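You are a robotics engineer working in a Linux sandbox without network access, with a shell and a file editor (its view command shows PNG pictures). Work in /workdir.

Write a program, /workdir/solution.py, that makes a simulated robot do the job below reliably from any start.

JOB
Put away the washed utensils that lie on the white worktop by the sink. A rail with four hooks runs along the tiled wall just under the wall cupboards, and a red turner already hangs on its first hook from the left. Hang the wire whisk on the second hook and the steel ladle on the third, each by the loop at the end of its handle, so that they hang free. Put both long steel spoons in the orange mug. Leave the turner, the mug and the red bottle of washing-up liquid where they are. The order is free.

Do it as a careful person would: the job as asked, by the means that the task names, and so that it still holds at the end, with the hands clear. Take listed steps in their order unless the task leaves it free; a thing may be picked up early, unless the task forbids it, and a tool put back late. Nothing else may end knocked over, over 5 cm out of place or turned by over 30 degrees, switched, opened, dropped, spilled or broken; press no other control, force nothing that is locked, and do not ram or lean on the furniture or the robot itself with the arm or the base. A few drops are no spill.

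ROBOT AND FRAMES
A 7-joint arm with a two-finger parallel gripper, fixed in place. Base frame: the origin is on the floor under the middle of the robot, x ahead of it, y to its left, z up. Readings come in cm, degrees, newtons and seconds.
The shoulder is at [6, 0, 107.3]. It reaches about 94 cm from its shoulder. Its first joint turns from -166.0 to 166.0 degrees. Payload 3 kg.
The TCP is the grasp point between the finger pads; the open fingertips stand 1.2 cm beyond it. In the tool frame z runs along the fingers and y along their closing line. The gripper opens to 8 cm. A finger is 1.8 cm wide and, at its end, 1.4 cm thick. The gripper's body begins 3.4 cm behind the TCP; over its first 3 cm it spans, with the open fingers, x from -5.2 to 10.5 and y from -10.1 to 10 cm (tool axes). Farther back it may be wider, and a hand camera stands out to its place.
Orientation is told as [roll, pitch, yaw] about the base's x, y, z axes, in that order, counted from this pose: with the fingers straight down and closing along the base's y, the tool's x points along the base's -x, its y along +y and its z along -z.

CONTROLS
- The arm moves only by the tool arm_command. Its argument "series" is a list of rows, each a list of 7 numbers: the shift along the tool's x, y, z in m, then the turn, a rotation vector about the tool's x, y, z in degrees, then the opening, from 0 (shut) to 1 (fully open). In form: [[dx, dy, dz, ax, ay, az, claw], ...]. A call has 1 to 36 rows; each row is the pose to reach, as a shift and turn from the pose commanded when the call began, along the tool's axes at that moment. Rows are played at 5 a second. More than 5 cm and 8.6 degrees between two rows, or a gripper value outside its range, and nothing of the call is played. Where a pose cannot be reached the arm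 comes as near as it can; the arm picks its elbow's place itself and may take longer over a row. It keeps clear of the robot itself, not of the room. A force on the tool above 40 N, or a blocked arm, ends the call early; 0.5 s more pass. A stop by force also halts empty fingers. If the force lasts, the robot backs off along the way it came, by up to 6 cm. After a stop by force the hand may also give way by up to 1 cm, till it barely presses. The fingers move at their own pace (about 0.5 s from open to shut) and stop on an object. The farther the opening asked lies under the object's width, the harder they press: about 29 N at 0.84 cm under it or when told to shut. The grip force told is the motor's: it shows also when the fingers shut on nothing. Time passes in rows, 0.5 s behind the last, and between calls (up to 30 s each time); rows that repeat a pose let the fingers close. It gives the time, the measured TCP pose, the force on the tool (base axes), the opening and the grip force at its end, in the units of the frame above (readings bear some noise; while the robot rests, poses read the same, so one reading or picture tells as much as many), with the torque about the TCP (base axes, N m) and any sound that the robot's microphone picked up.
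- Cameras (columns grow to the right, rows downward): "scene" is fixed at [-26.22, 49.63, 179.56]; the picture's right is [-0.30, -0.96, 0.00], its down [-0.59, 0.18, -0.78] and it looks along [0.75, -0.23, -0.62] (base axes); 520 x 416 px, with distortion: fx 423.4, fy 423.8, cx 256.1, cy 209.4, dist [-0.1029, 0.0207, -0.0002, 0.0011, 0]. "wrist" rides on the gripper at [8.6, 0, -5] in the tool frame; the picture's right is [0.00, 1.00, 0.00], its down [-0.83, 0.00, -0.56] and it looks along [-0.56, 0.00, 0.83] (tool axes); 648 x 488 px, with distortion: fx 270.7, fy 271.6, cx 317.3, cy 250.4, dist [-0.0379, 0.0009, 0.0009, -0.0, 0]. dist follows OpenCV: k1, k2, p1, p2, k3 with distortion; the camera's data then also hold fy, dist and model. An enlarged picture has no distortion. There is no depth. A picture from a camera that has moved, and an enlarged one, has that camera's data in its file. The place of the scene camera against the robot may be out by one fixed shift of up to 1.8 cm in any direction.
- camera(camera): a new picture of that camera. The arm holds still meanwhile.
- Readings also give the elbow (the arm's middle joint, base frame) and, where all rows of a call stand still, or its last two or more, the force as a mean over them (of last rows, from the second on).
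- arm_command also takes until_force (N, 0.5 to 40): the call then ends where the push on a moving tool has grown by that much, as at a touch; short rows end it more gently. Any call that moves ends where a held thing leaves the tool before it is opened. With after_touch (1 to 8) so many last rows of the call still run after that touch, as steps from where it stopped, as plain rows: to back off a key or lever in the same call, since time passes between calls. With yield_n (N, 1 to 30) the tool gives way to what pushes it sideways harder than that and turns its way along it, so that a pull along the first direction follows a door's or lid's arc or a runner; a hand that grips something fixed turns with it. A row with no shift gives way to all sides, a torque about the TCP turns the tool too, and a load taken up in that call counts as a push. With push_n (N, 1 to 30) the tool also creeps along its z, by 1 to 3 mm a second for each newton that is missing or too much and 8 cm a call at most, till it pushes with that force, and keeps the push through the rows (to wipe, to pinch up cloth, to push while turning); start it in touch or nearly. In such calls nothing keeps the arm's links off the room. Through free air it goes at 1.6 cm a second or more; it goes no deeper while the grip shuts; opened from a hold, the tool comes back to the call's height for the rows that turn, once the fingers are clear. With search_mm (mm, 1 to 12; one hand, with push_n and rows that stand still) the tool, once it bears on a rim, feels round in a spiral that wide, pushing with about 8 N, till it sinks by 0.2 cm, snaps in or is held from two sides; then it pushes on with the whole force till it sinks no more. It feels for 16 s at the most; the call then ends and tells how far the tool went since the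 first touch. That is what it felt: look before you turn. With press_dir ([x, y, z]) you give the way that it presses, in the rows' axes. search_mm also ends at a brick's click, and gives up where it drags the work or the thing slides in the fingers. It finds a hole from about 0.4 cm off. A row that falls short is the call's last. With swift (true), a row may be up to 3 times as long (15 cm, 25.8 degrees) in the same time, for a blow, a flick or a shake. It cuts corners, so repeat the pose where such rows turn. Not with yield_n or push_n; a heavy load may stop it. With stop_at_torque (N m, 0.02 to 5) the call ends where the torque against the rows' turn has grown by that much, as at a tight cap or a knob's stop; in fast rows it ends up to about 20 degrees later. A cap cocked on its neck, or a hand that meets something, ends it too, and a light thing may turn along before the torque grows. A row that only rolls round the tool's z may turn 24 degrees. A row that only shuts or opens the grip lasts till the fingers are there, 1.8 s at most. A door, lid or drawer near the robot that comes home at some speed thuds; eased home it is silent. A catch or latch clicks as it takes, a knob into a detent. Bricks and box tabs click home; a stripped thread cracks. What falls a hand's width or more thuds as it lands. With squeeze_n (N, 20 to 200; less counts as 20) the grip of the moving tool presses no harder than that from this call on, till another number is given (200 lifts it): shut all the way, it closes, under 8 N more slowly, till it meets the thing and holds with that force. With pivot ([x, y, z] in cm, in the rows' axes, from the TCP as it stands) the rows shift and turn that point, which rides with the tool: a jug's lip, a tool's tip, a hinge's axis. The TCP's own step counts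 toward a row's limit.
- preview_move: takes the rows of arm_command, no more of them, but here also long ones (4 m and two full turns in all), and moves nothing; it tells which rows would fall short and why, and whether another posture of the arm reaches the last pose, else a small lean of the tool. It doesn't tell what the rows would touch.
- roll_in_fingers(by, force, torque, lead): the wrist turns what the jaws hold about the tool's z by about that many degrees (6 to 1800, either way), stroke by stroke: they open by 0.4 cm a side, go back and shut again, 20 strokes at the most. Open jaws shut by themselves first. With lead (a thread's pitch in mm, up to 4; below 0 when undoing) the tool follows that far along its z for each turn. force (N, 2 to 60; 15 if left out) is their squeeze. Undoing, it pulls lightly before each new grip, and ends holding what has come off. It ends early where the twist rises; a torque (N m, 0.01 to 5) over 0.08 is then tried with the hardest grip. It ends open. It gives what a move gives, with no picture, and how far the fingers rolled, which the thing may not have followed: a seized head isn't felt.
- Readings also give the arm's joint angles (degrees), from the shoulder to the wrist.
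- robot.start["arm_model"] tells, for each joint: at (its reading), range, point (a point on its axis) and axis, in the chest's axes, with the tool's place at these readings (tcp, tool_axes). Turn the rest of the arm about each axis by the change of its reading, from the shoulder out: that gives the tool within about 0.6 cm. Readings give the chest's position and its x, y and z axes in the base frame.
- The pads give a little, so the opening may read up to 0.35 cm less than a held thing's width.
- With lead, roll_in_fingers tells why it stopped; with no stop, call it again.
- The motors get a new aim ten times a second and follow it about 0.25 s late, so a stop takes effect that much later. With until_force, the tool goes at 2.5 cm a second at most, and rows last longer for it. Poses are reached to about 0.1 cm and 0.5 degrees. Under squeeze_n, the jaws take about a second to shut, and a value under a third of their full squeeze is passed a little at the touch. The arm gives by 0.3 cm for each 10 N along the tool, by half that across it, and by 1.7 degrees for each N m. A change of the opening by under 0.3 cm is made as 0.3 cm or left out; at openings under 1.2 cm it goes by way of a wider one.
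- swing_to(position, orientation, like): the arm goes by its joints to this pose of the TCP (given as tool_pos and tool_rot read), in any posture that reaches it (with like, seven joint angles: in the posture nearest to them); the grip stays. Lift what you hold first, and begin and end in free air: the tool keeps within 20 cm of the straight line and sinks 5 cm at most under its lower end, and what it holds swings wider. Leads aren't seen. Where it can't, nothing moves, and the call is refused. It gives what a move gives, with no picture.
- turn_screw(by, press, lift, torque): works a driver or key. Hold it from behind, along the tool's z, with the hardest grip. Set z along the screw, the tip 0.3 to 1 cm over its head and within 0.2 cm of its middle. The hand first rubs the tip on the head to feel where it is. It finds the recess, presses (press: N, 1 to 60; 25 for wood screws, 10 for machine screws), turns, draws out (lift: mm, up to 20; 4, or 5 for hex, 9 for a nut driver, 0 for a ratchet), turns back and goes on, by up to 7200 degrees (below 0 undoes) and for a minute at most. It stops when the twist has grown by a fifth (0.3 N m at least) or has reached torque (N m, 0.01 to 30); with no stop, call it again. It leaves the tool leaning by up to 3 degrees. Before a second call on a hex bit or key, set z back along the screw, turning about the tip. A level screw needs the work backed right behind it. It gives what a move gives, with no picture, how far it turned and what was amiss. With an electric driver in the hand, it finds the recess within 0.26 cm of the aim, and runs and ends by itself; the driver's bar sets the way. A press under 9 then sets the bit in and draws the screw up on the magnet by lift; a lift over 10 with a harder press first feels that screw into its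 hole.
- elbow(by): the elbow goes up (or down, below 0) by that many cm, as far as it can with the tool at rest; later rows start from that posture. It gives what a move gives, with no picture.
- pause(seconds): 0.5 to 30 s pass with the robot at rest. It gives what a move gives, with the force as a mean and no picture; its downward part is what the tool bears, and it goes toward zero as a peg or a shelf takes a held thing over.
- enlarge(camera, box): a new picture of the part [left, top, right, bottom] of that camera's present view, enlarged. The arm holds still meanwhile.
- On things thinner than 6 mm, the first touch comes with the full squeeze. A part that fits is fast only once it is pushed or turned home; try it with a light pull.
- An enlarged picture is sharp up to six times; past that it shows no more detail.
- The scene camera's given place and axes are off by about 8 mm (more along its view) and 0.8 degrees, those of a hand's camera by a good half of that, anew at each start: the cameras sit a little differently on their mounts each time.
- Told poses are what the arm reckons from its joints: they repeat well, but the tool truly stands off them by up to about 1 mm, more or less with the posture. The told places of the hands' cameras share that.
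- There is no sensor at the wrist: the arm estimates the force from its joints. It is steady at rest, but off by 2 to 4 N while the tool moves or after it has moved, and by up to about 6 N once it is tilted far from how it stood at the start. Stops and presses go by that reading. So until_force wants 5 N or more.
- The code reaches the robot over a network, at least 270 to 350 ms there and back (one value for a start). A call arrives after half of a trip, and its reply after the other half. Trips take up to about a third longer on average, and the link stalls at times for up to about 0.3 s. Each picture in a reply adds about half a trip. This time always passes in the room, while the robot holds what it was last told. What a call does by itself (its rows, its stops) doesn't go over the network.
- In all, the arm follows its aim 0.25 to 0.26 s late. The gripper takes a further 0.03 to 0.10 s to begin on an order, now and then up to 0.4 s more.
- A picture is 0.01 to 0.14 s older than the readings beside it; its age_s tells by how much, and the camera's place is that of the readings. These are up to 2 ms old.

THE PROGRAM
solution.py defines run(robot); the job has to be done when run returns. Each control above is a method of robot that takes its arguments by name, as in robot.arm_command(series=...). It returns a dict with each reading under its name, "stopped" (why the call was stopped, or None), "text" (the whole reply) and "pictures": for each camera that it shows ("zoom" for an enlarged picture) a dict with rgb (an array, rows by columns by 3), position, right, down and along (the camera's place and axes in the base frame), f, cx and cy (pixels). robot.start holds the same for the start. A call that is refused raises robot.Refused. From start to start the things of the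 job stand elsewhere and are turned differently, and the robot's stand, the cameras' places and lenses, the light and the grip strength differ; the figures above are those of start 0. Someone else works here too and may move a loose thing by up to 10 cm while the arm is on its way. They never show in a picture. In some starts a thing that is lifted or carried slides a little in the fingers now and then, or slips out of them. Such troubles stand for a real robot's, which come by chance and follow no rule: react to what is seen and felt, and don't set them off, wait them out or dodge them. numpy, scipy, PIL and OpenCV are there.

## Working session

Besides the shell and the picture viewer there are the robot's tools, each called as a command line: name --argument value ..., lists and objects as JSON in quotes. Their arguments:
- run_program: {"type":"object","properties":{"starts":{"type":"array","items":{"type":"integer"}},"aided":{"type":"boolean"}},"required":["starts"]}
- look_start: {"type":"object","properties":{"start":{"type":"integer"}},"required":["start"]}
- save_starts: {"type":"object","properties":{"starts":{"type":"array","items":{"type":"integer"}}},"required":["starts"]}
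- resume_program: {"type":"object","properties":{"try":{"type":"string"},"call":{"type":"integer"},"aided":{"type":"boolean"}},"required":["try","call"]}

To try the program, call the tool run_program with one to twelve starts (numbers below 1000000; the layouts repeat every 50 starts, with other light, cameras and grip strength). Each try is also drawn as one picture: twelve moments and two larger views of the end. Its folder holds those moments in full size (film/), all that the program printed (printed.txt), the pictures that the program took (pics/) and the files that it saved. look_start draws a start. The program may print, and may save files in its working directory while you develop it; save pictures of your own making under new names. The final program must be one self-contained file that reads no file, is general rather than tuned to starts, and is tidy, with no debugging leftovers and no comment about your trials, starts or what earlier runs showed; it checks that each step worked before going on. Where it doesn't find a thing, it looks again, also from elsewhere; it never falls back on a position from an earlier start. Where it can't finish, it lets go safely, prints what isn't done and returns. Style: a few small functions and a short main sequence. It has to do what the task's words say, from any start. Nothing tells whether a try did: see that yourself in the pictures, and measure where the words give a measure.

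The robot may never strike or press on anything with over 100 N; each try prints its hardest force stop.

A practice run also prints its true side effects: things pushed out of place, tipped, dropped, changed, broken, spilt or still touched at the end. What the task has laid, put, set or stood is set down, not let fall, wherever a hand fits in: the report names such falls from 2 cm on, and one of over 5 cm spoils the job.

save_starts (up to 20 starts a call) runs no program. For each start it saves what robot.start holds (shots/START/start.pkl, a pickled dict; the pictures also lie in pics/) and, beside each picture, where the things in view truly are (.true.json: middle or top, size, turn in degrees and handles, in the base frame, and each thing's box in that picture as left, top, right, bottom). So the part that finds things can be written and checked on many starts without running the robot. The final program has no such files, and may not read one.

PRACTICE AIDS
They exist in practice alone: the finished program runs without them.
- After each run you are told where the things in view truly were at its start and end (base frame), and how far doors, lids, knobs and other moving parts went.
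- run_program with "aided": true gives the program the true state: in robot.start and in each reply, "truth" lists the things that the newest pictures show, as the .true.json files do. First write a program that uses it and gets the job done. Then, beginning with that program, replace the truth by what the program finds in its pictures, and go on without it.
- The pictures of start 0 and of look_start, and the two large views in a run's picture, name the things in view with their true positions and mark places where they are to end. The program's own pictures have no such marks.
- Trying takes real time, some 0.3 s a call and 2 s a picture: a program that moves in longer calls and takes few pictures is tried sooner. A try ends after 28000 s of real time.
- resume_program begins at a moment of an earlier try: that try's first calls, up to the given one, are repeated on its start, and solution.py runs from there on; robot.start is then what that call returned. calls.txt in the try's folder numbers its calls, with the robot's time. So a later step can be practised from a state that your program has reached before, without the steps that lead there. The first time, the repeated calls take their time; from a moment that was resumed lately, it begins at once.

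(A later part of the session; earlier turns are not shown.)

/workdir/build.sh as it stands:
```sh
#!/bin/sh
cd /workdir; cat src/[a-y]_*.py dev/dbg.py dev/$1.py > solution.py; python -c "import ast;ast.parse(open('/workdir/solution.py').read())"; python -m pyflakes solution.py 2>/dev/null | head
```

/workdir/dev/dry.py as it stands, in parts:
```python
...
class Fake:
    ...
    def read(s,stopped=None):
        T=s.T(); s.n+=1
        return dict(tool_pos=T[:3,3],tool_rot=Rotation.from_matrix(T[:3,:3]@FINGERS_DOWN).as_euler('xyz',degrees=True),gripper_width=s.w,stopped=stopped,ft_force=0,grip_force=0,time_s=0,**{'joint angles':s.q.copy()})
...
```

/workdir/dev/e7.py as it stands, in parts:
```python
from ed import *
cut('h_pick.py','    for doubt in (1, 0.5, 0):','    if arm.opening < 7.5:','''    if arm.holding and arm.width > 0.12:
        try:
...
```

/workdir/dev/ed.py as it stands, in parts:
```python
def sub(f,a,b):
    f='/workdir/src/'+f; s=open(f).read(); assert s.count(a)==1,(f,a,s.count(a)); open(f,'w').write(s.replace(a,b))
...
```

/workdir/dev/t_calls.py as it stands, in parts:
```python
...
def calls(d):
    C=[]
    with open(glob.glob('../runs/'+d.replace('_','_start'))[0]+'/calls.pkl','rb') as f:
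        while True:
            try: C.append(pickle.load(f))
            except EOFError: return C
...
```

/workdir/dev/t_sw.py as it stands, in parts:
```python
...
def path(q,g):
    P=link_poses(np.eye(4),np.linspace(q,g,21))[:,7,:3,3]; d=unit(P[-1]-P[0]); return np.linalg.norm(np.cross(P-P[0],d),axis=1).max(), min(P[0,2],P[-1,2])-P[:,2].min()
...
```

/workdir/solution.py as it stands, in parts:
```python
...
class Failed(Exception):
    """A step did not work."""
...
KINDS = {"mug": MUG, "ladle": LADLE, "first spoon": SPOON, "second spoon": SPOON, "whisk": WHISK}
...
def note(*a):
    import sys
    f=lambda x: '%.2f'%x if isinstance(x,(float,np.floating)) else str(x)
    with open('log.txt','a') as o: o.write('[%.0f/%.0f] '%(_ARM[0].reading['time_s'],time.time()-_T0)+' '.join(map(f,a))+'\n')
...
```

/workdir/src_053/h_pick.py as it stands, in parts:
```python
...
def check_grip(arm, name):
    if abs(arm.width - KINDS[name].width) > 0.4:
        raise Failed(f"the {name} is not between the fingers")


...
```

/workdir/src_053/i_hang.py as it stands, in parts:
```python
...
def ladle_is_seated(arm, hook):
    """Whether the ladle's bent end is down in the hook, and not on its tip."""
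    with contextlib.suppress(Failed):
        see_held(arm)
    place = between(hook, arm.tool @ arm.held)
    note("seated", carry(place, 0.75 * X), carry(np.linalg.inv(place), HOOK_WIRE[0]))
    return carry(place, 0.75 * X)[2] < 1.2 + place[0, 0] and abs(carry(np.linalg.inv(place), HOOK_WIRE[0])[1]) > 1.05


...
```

```bash
cd /workdir; grep -h "seated" runs/053_*/log.txt | cut -c1-200; grep -n "seated\|lowered\|FAILED\|TRUE in hand\|swung\|held ladle" runs/053_start138/log.txt | cut -c1-200; grep -n "grip\|STOP\|down " runs/053_start155/log.txt | cut -c1-200
```

```text
[328/738] seated [-0.18 -0.16  0.73] [ 1.21  1.6  -0.37]
[477/948] seated [-0.01 -0.44  1.49] [ 0.76  1.49 -0.29]
[1218/2152] seated [-0.01  0.18  1.08] [1.07 1.58 0.18]
[594/1142] seated [-0.11 -1.33  1.66] [ 0.2   1.42 -1.08]
[611/1178] seated [-0.09 -1.35  1.67] [ 0.13  1.44 -1.07]
[626/1211] seated [ 0.01 -1.13  1.83] [ 0.08  1.45 -0.85]
[640/1238] seated [-0.55 -1.32  3.15] [-1.05  0.48 -0.75]
[1366/2429] seated [-0.15 -0.63  1.57] [ 0.5   1.29 -0.58]
[1383/2460] seated [-0.11 -1.16  1.52] [ 0.36  1.35 -1.08]
[1399/2490] seated [ 0.   -1.23  1.53] [ 0.32  1.45 -1.15]
[1683/2958] seated [-0.21 -0.87  1.47] [ 0.55  1.35 -0.71]
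[329/695] seated [-0.25  0.61  0.86] [1.41 1.47 0.42]
[434/912] seated [-0.31 -0.42  1.05] [ 0.88  1.35 -0.51]
[324/599] seated [-0.12 -0.41  1.1 ] [ 0.99  1.51 -0.34]
[318/680] seated [-0.26 -0.65  0.83] [ 0.98  1.54 -0.67]
[328/691] seated [-0.04 -0.19  1.23] [ 0.77  1.53 -0.06]
[629/1276] seated [-0.07  0.76  0.76] [1.38 1.64 0.76]
[306/702] seated [-0.15 -0.7   0.88] [ 1.11  1.59 -0.68]
[325/674] seated [-0.16  0.3   1.09] [ 0.64 -1.5  -0.13]
[311/678] seated [ 0.05 -0.88  0.32] [ 1.26  1.91 -1.22]
17:[148/376]    TRUE in hand pick [-5.45 -0.29 -0.55  1.47 -0.31  3.66] 
18:[148/376] FAILED the arm stopped: stopped in row 3: the held thing left the tool; the commanded pose is now the measured one
32:[289/601]    TRUE in hand pick [-4.75 -0.11 -1.51  2.64 -0.01  1.58] 
34:[291/605]    TRUE in hand pick [-7.98  1.81 10.96 -0.53  2.   14.14] [-3.23  1.92 12.48 -3.17  2.01 12.56]
35:[291/605] FAILED the arm stopped: stopped in row 6: the held thing left the tool; the commanded pose is now the measured one
51:[438/842]    TRUE in hand pick [-4.8   0.06 -1.54  2.65 -0.04  1.59] 
61:[472/925] lowered -0.10 [-1.49  0.12  1.01] [2.5, -0.2, -2.0] None
63:[479/939] swung [1.8, 2.0, 0.4] None
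64:[483/947]    TRUE in hand hang [-2.77 -4.86 -3.83  3.38 -2.05  0.56] [ 2.03 -4.92 -2.29  0.73 -2.01 -1.02]
71:[556/1061]    TRUE in hand pick [ 4.07 -0.13 -2.91  9.63 -0.03 -0.08] 
72:[558/1068] held ladle 1.19 [ 0.    0.16  0.07  0.   -3.43  0.66] 1.12 50
75:[575/1104]    TRUE in hand come_to_hook [ 3.88 -0.2  -3.01  9.48 -0.15 -0.41] [-0.19 -0.07 -0.09 -0.15 -0.12 -0.33]
76:[578/1112] held ladle 0.93 [-0.    0.04 -0.2   0.   -1.79  0.19] 1.12 51
77:[583/1121]    TRUE in hand come_to_hook [ 3.42 -0.1  -3.22  9.18 -0.03 -0.84] [-0.46  0.09 -0.22 -0.31  0.12 -0.43]
78:[583/1122] held ladle 0.72 [-0.    0.01 -0.31  0.   -3.32 -0.36] 1.12 52
79:[588/1129]    TRUE in hand thread_ladle [ 3.12 -0.02 -3.36  9.04 -0.02 -1.44] [-0.3   0.08 -0.14 -0.14  0.01 -0.6 ]
80:[594/1140] lowered 0 [0.14 0.39 1.87] [1.8, 1.7, 1.2] True expected 0.51
81:[594/1142] held ladle 0.87 [-0.    0.03  0.09  0.   -4.75 -0.1 ] 1.12 53
82:[594/1142] seated [-0.11 -1.33  1.66] [ 0.2   1.42 -1.08]
83:[599/1153] held ladle 0.73 [-0.   -0.01 -0.09 -0.    0.71  0.21] 1.12 54
84:[604/1163]    TRUE in hand thread_ladle [ 2.5  -0.08 -3.78  8.65 -0.03 -2.68] [-0.61 -0.06 -0.42 -0.39 -0.01 -1.23]
85:[611/1176] lowered 0.30 [0.37 1.31 2.03] [2.6, 0.5, 0.1] True expected 0.51
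86:[611/1178] held ladle 0.79 [ 0.   -0.02  0.03  0.   -7.72  0.2 ] 1.12 55
87:[611/1178] seated [-0.09 -1.35  1.67] [ 0.13  1.44 -1.07]
88:[617/1191] held ladle 0.85 [ 0.    0.   -0.03  0.   -0.12 -0.09] 1.12 56
89:[626/1209]    TRUE in hand thread_ladle [ 2.26 -0.03 -3.81  8.44 -0.14 -3.09] [-0.24  0.04 -0.03 -0.21 -0.11 -0.42]
90:[626/1209] lowered 0 [ 0.21 -0.06  1.92] [2.2, 1.0, 1.0] True expected 0.51
91:[626/1211] held ladle 0.85 [-0.   -0.02 -0.03  0.   -3.2   0.19] 1.16 57
92:[626/1211] seated [ 0.01 -1.13  1.83] [ 0.08  1.45 -0.85]
93:[631/1221] held ladle 0.88 [ 0.    0.03 -0.03 -0.    0.14 -0.17] 1.12 58
94:[636/1228]    TRUE in hand thread_ladle [ 1.75 -0.03 -3.93  7.94 -0.06 -3.79] [-0.51  0.   -0.12 -0.5   0.08 -0.69]
95:[640/1236] lowered -0.40 [-0.34  0.69  3.43] [3.2, 1.7, 1.5] True expected 0.51
96:[640/1238] held ladle 0.77 [-0.    0.02 -0.09  0.   -6.12 -0.38] 1.16 59
97:[640/1238] seated [-0.55 -1.32  3.15] [-1.05  0.48 -0.75]
98:[645/1246] FAILED the ladle would not catch on its hook
100:[676/1326]    TRUE in hand lay_down [ 1.36 -0.03 -3.63  7.49 -0.03 -3.57] [-0.39  0.    0.31 -0.45  0.03  0.21]
101:[704/1384]    TRUE in hand lay_down [ 1.48 -0.15 -3.32  7.75 -0.07 -3.37] [ 0.12 -0.12  0.31  0.26 -0.04  0.2 ]
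115:[875/1649]    TRUE in hand pick [ 4.11 -0.11 -2.9   9.66  0.01 -0.07] 
117:[877/1652]    TRUE in hand pick [ 5.01 -0.08  8.08 10.55  0.03 11.01] [ 0.9   0.02 10.98  0.89  0.02 11.08]
118:[877/1652] FAILED the arm stopped: stopped in row 5: the held thing left the tool; the commanded pose is now the measured one
129:[1011/1856]    TRUE in hand pick [ 4.08 -0.1  -2.8   9.57 -0.04  0.02] 
131:[1013/1860]    TRUE in hand pick [ 4.69 -0.12 10.12 10.16 -0.06 13.04] [ 0.6  -0.02 12.91  0.6  -0.02 13.02]
132:[1013/1860] FAILED the arm stopped: stopped in row 6: the held thing left the tool; the commanded pose is now the measured one
146:[1106/2020]    TRUE in hand pick [-5.33 -0.11  1.67] 
151:[1138/2080]    TRUE in hand stand_in_mug [-5.25  0.07  2.08] [0.08 0.17 0.42]
152:[1145/2090] lowered 0 0.24 [1.8, -1.8, 4.7] None 0.78
153:[1147/2093]    TRUE in hand stand_in_mug [-6.7   0.95  2.08] [-1.45  0.88 -0.  ]
161:[1193/2149]    TRUE in hand pick [-5.43 -0.09  1.59] 
166:[1235/2226]    TRUE in hand stand_in_mug [-5.49 -0.02  0.97] [-0.07  0.07 -0.61]
167:[1235/2226] lowered 0 -0.05 [0.9, 2.0, -1.9] None 0.78
168:[1236/2228]    TRUE in hand stand_in_mug [-6.19  1.11  2.16] [-0.7   1.14  1.18]
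175:[1322/2342]    TRUE in hand pick [ 3.95 -0.17 -2.87  9.45 -0.02 -0.05] 
176:[1324/2347] held ladle 1.33 [ 0.    0.03 -0.01 -0.   -4.61  0.58] 1.12 103
179:[1351/2399]    TRUE in hand come_to_hook [ 3.57  0.01 -3.12  9.22  0.   -0.49] [-0.39  0.18 -0.25 -0.23  0.02 -0.44]
180:[1351/2401] held ladle 1.06 [ 0.    0.15 -0.21  0.   -1.37 -0.68] 1.12 104
181:[1355/2409] held ladle 1.03 [ 0.   -0.09 -0.06  0.    1.67  0.38] 1.12 105
182:[1360/2416]    TRUE in hand thread_ladle [ 3.3  -0.02 -3.23  9.07  0.01 -0.91] [-0.27 -0.03 -0.11 -0.15  0.01 -0.43]
183:[1366/2427] lowered 0 [0.1  0.66 1.65] [2.3, 0.9, -0.8] True expected 0.53
184:[1366/2429] held ladle 0.76 [ 0.    0.01  0.07  0.   -3.55  0.57] 1.12 106
185:[1366/2429] seated [-0.15 -0.63  1.57] [ 0.5   1.29 -0.58]
186:[1371/2438] held ladle 0.81 [-0.    0.04 -0.17 -0.   -2.37 -0.08] 1.12 107
187:[1376/2446]    TRUE in hand thread_ladle [ 2.58 -0.08 -3.63  8.68 -0.02 -2.18] [-0.71 -0.06 -0.4  -0.39 -0.04 -1.27]
188:[1383/2459] lowered 0.30 [0.25 1.35 1.79] [2.6, 1.0, 1.1] True expected 0.53
189:[1383/2460] held ladle 0.74 [-0.   -0.06  0.01 -0.   -7.26  0.82] 1.16 108
190:[1383/2460] seated [-0.11 -1.16  1.52] [ 0.36  1.35 -1.08]
191:[1389/2471] held ladle 0.84 [-0.    0.03  0.18  0.    1.76 -0.84] 1.12 109
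192:[1399/2488]    TRUE in hand thread_ladle [ 2.44 -0.18 -3.68  8.56 -0.23 -2.55] [-0.14 -0.1  -0.05 -0.12 -0.21 -0.37]
193:[1399/2488] lowered 0 [0.27 0.08 1.6 ] [1.9, -1.1, -0.1] True expected 0.53
194:[1399/2490] held ladle 0.77 [-0.    0.01 -0.37  0.   -4.86  0.6 ] 1.16 110
195:[1399/2490] seated [ 0.   -1.23  1.53] [ 0.32  1.45 -1.15]
196:[1404/2498]    TRUE in hand thread_ladle [-11.3    0.07   0.88  -5.19  -0.08   2.03] [-13.74   0.25   4.56 -13.75   0.15   4.58]
197:[1404/2498] FAILED the ladle is not between the fingers
199:[1441/2586]    TRUE in hand lay_down [-11.06  -0.06   1.5   -4.97  -0.13   2.27] [ 0.24 -0.13  0.62  0.22 -0.05  0.24]
200:[1444/2592]    TRUE in hand lay_down [-5.27  0.05 10.37 -0.84 -0.09  6.01] [5.79 0.1  8.87 4.13 0.05 3.74]
202:[1445/2593]    TRUE in hand lay_down [10.34 -0.67 12.23 15.99 -1.95 10.18] [15.61 -0.71  1.86 16.83 -1.86  4.17]
204:[1450/2601]    TRUE in hand lay_down [ 6.86  1.17 12.27 12.89  0.97 10.66] [-3.48  1.84  0.05 -3.1   2.92  0.48]
205:[1451/2603]    TRUE in hand lay_down [ 3.57  2.2  13.76  9.73  2.7  12.91] [-3.29  1.03  1.49 -3.15  1.73  2.24]
206:[1452/2605]    TRUE in hand lay_down [ 1.34 -2.66 11.28  7.2  -0.52 11.53] [-2.23 -4.86 -2.49 -2.54 -3.22 -1.37]
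207:[1454/2606]    TRUE in hand lay_down [ 3.38 -5.65  9.77  8.76 -2.54 10.41] [ 2.04 -2.99 -1.51  1.56 -2.02 -1.13]
208:[1455/2608]    TRUE in hand lay_down [ 6.82 -6.98  9.24 11.45 -2.89 10.13] [ 3.44 -1.33 -0.53  2.69 -0.34 -0.28]
209:[1463/2616]    TRUE in hand lay_down [ 2.68 -7.   -3.19  7.32 -2.92 -2.3 ] [ -4.14  -0.02 -12.43  -4.12  -0.04 -12.43]
226:[1644/2882]    TRUE in hand pick [ 4.08  0.11 -2.86  9.62  0.05 -0.03] 
227:[1646/2887] held ladle 1.21 [-0.    0.07  0.28 -0.   -2.09  0.43] 1.12 124
230:[1668/2930] held ladle 0.97 [ 0.    0.06 -0.02 -0.    3.15  0.38] 1.12 125
231:[1673/2938] held ladle 0.77 [ 0.    0.08 -0.5   0.   -2.24 -0.46] 1.12 126
232:[1677/2945]    TRUE in hand thread_ladle [ 3.6   0.15 -3.17  9.3   0.07 -0.57] [-0.48  0.04 -0.31 -0.32  0.02 -0.54]
233:[1683/2956] lowered 0 [0.08 0.48 1.6 ] [2.6, 0.4, 1.2] True expected 0.51
234:[1683/2958] held ladle 0.73 [-0.    0.01 -0.09 -0.   -4.21  0.23] 1.12 127
235:[1683/2958] seated [-0.21 -0.87  1.47] [ 0.55  1.35 -0.71]
236:[1686/2963] swung [2.8, 1.3, -1.1] None
237:[1692/2970]    TRUE in hand hang [ 3.61  3.01 -3.03  9.22  1.63 -0.62] [ 0.01  2.86  0.13 -0.08  1.55 -0.05]
14:[153/412] down [ 0.03  0.04 -0.06  0.09 -0.01 -0.11] [-0.3, 0.2, -0.3] None
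15:[155/416] grip 1.94 39.80
58:[264/637] lay down whisk 1 [ -7.91 -16.    91.98   0.     4.1    0.  ]
59:[283/675]    TRUE in hand lay_down [-3.98 -0.06 -1.44  2.89  0.07  2.71] [-0.23  0.23  0.32  0.11 -0.14 -0.34]
60:[285/678]    TRUE in hand lay_down [-3.99  0.22 -1.44  2.95  0.29  2.74] [-0.01  0.28  0.    0.06  0.21  0.03]
75:[453/952] down [-0.01 -0.03 -0.01  0.12  0.11  0.33] [-0.2, 0.8, 0.2] None
76:[456/957] grip 1.94 40.30
96:[577/1171] down [-0.01  0.01 -0.03  0.19  0.    0.17] [0.5, 1.5, 2.0] None
97:[580/1177] grip 1.10 39.90
116:[674/1340] down [ 0.05  0.02 -0.2  -0.02  0.1  -0.24] [-0.8, 2.5, 3.8] None
117:[675/1342] STOP close_on stopped in row 1: the force on the tool passed its limit at 40 N (the readings are from af [1.1, 0.9, 1.6] [ 35.  -15.7  -4.1 161.4 -11.1  33.5  85.3]
118:[681/1353] grip 0.84 4.40
123:[687/1364] lay down second spoon 1 [-24.45 -21.    91.3    0.     1.2    0.  ]
124:[695/1382]    TRUE in hand lay_down [-1.54 -0.03  6.63] [0.54 0.07 0.36]
125:[696/1385]    TRUE in hand lay_down [-0.82  0.04  6.82] [0.72 0.08 0.18]
126:[700/1391] STOP lay_down the held thing left the tool; the commanded pose is now the measured one [0.1, 1.7, 0.5] [ 32.6 -43.7   4.5 153.2  -4.7  74.9   4.2]
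127:[700/1391]    TRUE in hand lay_down [ 9.56  4.04 19.15] [10.38  4.   12.33]
128:[700/1392] lay down second spoon 0 [-22.92 -21.    91.3    0.     1.2    0.  ]
129:[701/1394]    TRUE in hand lay_down [ 9.97  6.79 19.82] [0.42 2.75 0.68]
130:[703/1396]    TRUE in hand lay_down [ 9.49 10.51 20.17] [-0.49  3.72  0.34]
131:[705/1398]    TRUE in hand lay_down [ -3.56 -17.55  17.57] [-13.05 -28.06  -2.6 ]
132:[706/1400]    TRUE in hand lay_down [  6.25 -14.97  17.51] [ 9.82  2.58 -0.05]
133:[708/1402]    TRUE in hand lay_down [13.01 -8.04 16.99] [ 6.76  6.92 -0.52]
134:[710/1404]    TRUE in hand lay_down [15.35  1.4  16.27] [ 2.34  9.44 -0.72]
135:[711/1406]    TRUE in hand lay_down [12.33 10.75 15.12] [-3.02  9.35 -1.15]
136:[713/1408]    TRUE in hand lay_down [ 4.76 17.44 13.79] [-7.56  6.69 -1.33]
137:[720/1417]    TRUE in hand lay_down [ 3.63 17.39  0.85] [ -1.13  -0.05 -12.94]
152:[839/1602] down [ 0.01 -0.01 -0.19 -0.02  0.1  -0.25] [-1.0, -1.1, 5.3] None
153:[841/1606] grip 0.75 40.40
171:[956/1796] down [-0.01  0.05 -0.18  0.03  0.1   0.28] [0.0, -0.4, 6.5] None
172:[958/1800] grip 0.75 40.20
```

```bash
cd /workdir/dev; cat t_calls.py; ./py t_calls.py 053_155 670 690 spoon 2>&1 | cut -c1-260; grep -n "67[0-9]\.\|68[0-9]\." ../runs/053_start155/calls.txt | cut -c1-300 | head -20
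```

```text
from env import *
def calls(d):
    C=[]
    with open(glob.glob('../runs/'+d.replace('_','_start'))[0]+'/calls.pkl','rb') as f:
        while True:
            try: C.append(pickle.load(f))
            except EOFError: return C
def toolof(c): return pose(c['tool_pos'],Rotation.from_euler('xyz',c['tool_rot'],degrees=True).as_matrix()@FINGERS_DOWN)
if __name__=='__main__':
  d,t0,t1,nm=sys.argv[1],float(sys.argv[2]),float(sys.argv[3]),sys.argv[4]
  np.set_printoptions(precision=1)
  for c in calls(d):
    if t0<=c['time_s']<=t1:
        T=toolof(c); K=c['base']@T; Ti=np.linalg.inv(T)
        ts=[np.r_[carry(Ti,t['centre']),carry(Ti,t['handles'][0]) if t.get('handles') else []] for t in c.get('truth',[]) if nm in t['name'] and 'centre' in t]
        print(c['time_s'],c['who'],'at',K[:3,3],'up',K[2,:3],'w %.2f'%c['gripper_width'],c['grip_force'],c['ft_force'],np.array2string(min(ts,key=lambda p:np.linalg.norm(p[:3])),precision=2) if ts else '',(c['stopped'] or '')[:50])
670.0 close_on at [-41.4 -38.4  96.1] up [-0.1 -0.  -1. ] w 2.64 0.1 [-0.1, 0.5, 0.3] [-5.21 -0.12  5.43] 
674.2 close_on at [-41.4 -38.7  92.3] up [-0.1  0.  -1. ] w 2.64 0.0 [-0.8, 2.5, 3.8] [-5.23 -0.1   1.63] 
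675.3 close_on at [-41.5 -38.7  92.3] up [-0.1  0.  -1. ] w 0.75 40.0 [1.1, 0.9, 1.6] [-5.23 -0.02  1.62] stopped in row 1: the force on the tool passed its
681.4 close_on at [-41.5 -38.7  92.3] up [-0.1  0.  -1. ] w 0.84 4.4 [0.5, 0.8, 1.5] [-5.23 -0.02  1.62] 
682.9 pick at [-41.4 -38.7  94.4] up [-0.1  0.  -1. ] w 0.84 4.8 [1.1, 0.3, 1.5] [-5.07 -0.07  2.44] 
685.0 pick at [-41.5 -38.8 105.4] up [-0.1  0.  -1. ] w 0.87 5.0 [0.9, 0.5, 1.2] [-2.08 -0.1   6.27] 
687.1 free_hand at [-41.5 -38.8 105.3] up [-0.1  0.  -1. ] w 0.84 5.1 [0.9, 0.5, 1.4] [-2.13 -0.05  6.36] 
354:354 670.0 s arm_command
355:355 670.4 s enlarge
356:356 674.2 s arm_command
357:357 675.3 s arm_command
358:358 681.4 s arm_command
359:359 682.9 s arm_command
360:360 685.0 s arm_command
361:361 685.4 s enlarge
362:362 687.1 s arm_command
```

```bash
cd /workdir/dev; ./py t_calls.py 053_151 620 632 spoon 2>&1 | cut -c1-260; grep -h "grip " ../runs/05[23]_*/log.txt | awk '{print $3,$4}' | sort -k2 -n | head -20
```

```text
621.2 close_on at [-50.6 -37.8  96.1] up [-0.1  0.  -1. ] w 2.64 0.0 [-0.1, 0.0, 1.1] [-5.14 -0.14  5.42] 
625.2 close_on at [-50.6 -38.2  92.3] up [-0.1  0.  -1. ] w 2.64 0.1 [-2.0, 2.5, 6.5] [-5.14 -0.25  1.6 ] 
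626.3 close_on at [-50.6 -38.2  92.3] up [-0.1  0.  -1. ] w 1.67 0.2 [-1.1, -0.5, 1.3] [-5.08 -0.12  1.59] stopped in row 1: the force on the tool passed its
627.7 close_on at [-50.6 -38.2  92.3] up [-0.1  0.  -1. ] w 0.74 38.3 [-1.4, -0.9, 1.0] [-5.07 -0.13  1.58] 
629.4 pick at [-50.6 -38.1  94.3] up [-0.1  0.  -1. ] w 0.00 29.6 [-0.2, -1.1, 0.3] [-4.75 -0.07  3.54] stopped in row 3: the held thing left the tool; th
630.6 free_hand at [-50.6 -38.2  94.3] up [-0.1  0.  -1. ] w 0.00 29.8 [-0.1, -1.2, 0.3] [-4.75 -0.06  3.53] 
632.0 free_hand at [-50.6 -38.2  94.3] up [-0.1  0.  -1. ] w 1.21 0.1 [-0.1, -1.2, 0.3] [-4.75 -0.06  3.53] 
0.84 4.40
0.77 20.50
1.98 20.50
1.15 20.70
0.78 20.80
1.96 20.80
1.12 20.90
0.78 21.10
0.84 21.10
1.11 21.10
0.76 21.20
0.77 21.20
1.12 21.20
1.12 21.30
0.78 23.60
0.78 24.00
1.11 24.00
0.78 24.10
1.96 24.10
1.11 24.20
```

```bash
cd /workdir/dev; cat > t_gf.py <<'E'
from t_calls import *
import os
for d in sorted(glob.glob('../runs/05[23]_*')):
    n=os.path.basename(d).replace('start','')
    low=[(c['time_s'],c['who'],c['grip_force'],c['gripper_width']) for c in calls(n) if c['holding'] and c['grip_force']<17 and c['who'] not in('hang','stand_in_mug','lay_down','free_hand')]
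    g=[c['grip_force'] for c in calls(n) if c['holding']]
    print(n,np.median(g),low[:5])
E
./py t_gf.py
```

```text
052_117 44.0 []
052_118 21.0 []
052_119 27.05 []
052_120 23.9 [(152.9, 'pick', 0.0, 0.85)]
052_121 37.0 []
052_122 21.0 []
052_123 37.9 []
052_125 26.0 [(290.9, 'pick', 0.1, 1.18)]
052_128 29.0 []
052_130 26.95 []
052_132 41.0 []
052_159 40.0 []
053_134 42.0 []
053_136 27.0 []
053_138 27.9 []
053_150 43.0 []
053_151 38.0 []
053_152 21.0 []
053_153 36.0 []
053_154 33.9 []
053_155 39.9 [(682.9, 'pick', 4.8, 0.84), (685.0, 'pick', 5.0, 0.87)]
053_156 44.0 []
053_168 27.0 []
053_170 41.0 []
```

```bash
cd /workdir/dev; cat > e1.py <<'E'
from ed import *
sub('h_pick.py','''    if abs(arm.width - KINDS[name].width) > 0.4:
        raise Failed(f"the {name} is not between the fingers")''','''    if abs(arm.width - KINDS[name].width) > 0.4 or arm.reading["grip_force"] < 10:
        raise Failed(f"the {name} is not firmly between the fingers")''')
sub('i_hang.py','[2] < 1.2 + place[0, 0] and','[2] < 1.8 + place[0, 0] and')
E
./py e1.py
cat > /workdir/clean.sh <<'E'
#!/bin/sh
cd /workdir; cat src/[a-y]_*.py | grep -v '^ *note(' > solution.py
python -c "import ast;ast.parse(open('/workdir/solution.py').read())"; python -m pyflakes solution.py
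grep -n "note\|view_ids\|\.index" solution.py; wc solution.py; awk '{ if (length($0)>m) m=length($0) } END {print m}' solution.py
E
chmod +x /workdir/clean.sh; /workdir/clean.sh; python -m pyflakes --version
```

```text
 1517 10783 82454 solution.py
159
python3.13: No module named pyflakes
python3.13: No module named pyflakes
```

```bash
cd /workdir; cat > dev/unused.py <<'E'
import ast,collections
src=open('/workdir/solution.py').read(); t=ast.parse(src)
loads=collections.Counter()
for n in ast.walk(t):
    if isinstance(n,ast.Name) and isinstance(n.ctx,ast.Load): loads[n.id]+=1
    if isinstance(n,ast.Attribute) and isinstance(n.ctx,ast.Load): loads[n.attr]+=1
for n in ast.walk(t):
    if isinstance(n,(ast.FunctionDef,ast.ClassDef)) and not loads[n.name] and not n.name.startswith('__'): print('unused def',n.name)
    if isinstance(n,ast.Attribute) and isinstance(n.ctx,ast.Store) and not loads[n.attr]: print('unused attr',n.attr)
for n in t.body:
    if isinstance(n,ast.Assign):
        for x in ast.walk(n):
            if isinstance(x,ast.Name) and isinstance(x.ctx,ast.Store) and not loads[x.id]: print('unused global',x.id)
    if isinstance(n,(ast.Import,ast.ImportFrom)):
        for a in n.names:
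            if not loads[a.asname or a.name]: print('unused import',a.name)
import builtins
glob=set(dir(builtins))|{x.id for n in t.body if isinstance(n,ast.Assign) for x in ast.walk(n) if isinstance(x,ast.Name)}|{n.name for n in t.body if isinstance(n,(ast.FunctionDef,ast.ClassDef))}|{a.asname or a.name for n in t.body if isinstance(n,(ast.Import,ast.ImportFrom)) for a in n.names}
fs=[n for n in t.body if isinstance(n,ast.FunctionDef)]+[m for n in t.body if isinstance(n,ast.ClassDef) for m in n.body if isinstance(m,ast.FunctionDef)]
for f in fs:
    st={x.id for x in ast.walk(f) if isinstance(x,ast.Name) and isinstance(x.ctx,ast.Store)}|{x.arg for x in ast.walk(f) if isinstance(x,ast.arg)}|{x.name for x in ast.walk(f) if isinstance(x,(ast.FunctionDef,ast.ExceptHandler)) and x is not f and x.name}
    ld={x.id for x in ast.walk(f) if isinstance(x,ast.Name) and isinstance(x.ctx,ast.Load)}
    if st-ld-{'_','self'}: print(f.name,'unused',st-ld-{'_','self'})
    if ld-st-glob: print(f.name,'undefined',ld-st-glob)
print(sorted([(f.end_lineno-f.lineno+1,f.name) for f in fs])[-10:],len(fs))
E
python dev/unused.py; sed -i 's/python -m pyflakes solution.py/python dev\/unused.py/' clean.sh
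```

```text
[(19, 'fit'), (19, 'right_ladle'), (19, 'survey'), (19, 'thread_ladle'), (21, 'plan'), (21, 'search'), (21, 'thread_whisk'), (22, 'edge_fit'), (23, 'stand_in_mug'), (27, 'slide_clear')] 134
```

```bash
cd /workdir; cp solution.py /workdir/dev/clean_candidate_1.py; ./build.sh full; cp -r src src_054; cd dev; timeout 500 ./py dry.py 3 5 2>&1 | tail -20 | cut -c1-200
```

```text
3  19s 248 calls [] {} ['FAILED the whisk is not firmly between the fingers', 'FAILED the whisk is not firmly between the fingers', 'FAILED the whisk is not firmly between the fingers', 'FAILED the la
4  16s 237 calls [] {} ['FAILED the whisk is not firmly between the fingers', 'FAILED the whisk is not firmly between the fingers', 'FAILED the whisk is not firmly between the fingers', 'FAILED the la
```

```bash
cd /workdir/dev; grep -n "grip_force" dry.py
```

```text
30:        return dict(tool_pos=T[:3,3],tool_rot=Rotation.from_matrix(T[:3,:3]@FINGERS_DOWN).as_euler('xyz',degrees=True),gripper_width=s.w,stopped=stopped,ft_force=0,grip_force=0,time_s=0,**{'joint angles':s.q.copy()})
```

```bash
cd /workdir/dev; sed -i 's/grip_force=0,/grip_force=30,/' dry.py; timeout 550 ./py dry.py 3 8 2>&1 | tail -20 | cut -c1-200
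```

```text
3  27s 249 calls OK {} ['lead 7', 'lead 7', 'slide second spoon']
4  43s 249 calls OK {} ['lead 7', 'lead 7']
5  39s 256 calls OK {} ['lead 7', 'lead 4', 'slide second spoon']
6  44s 257 calls OK {} ['lead 6', 'lead 4']
7  29s 251 calls OK {} ['lead 7', 'lead 7']
```

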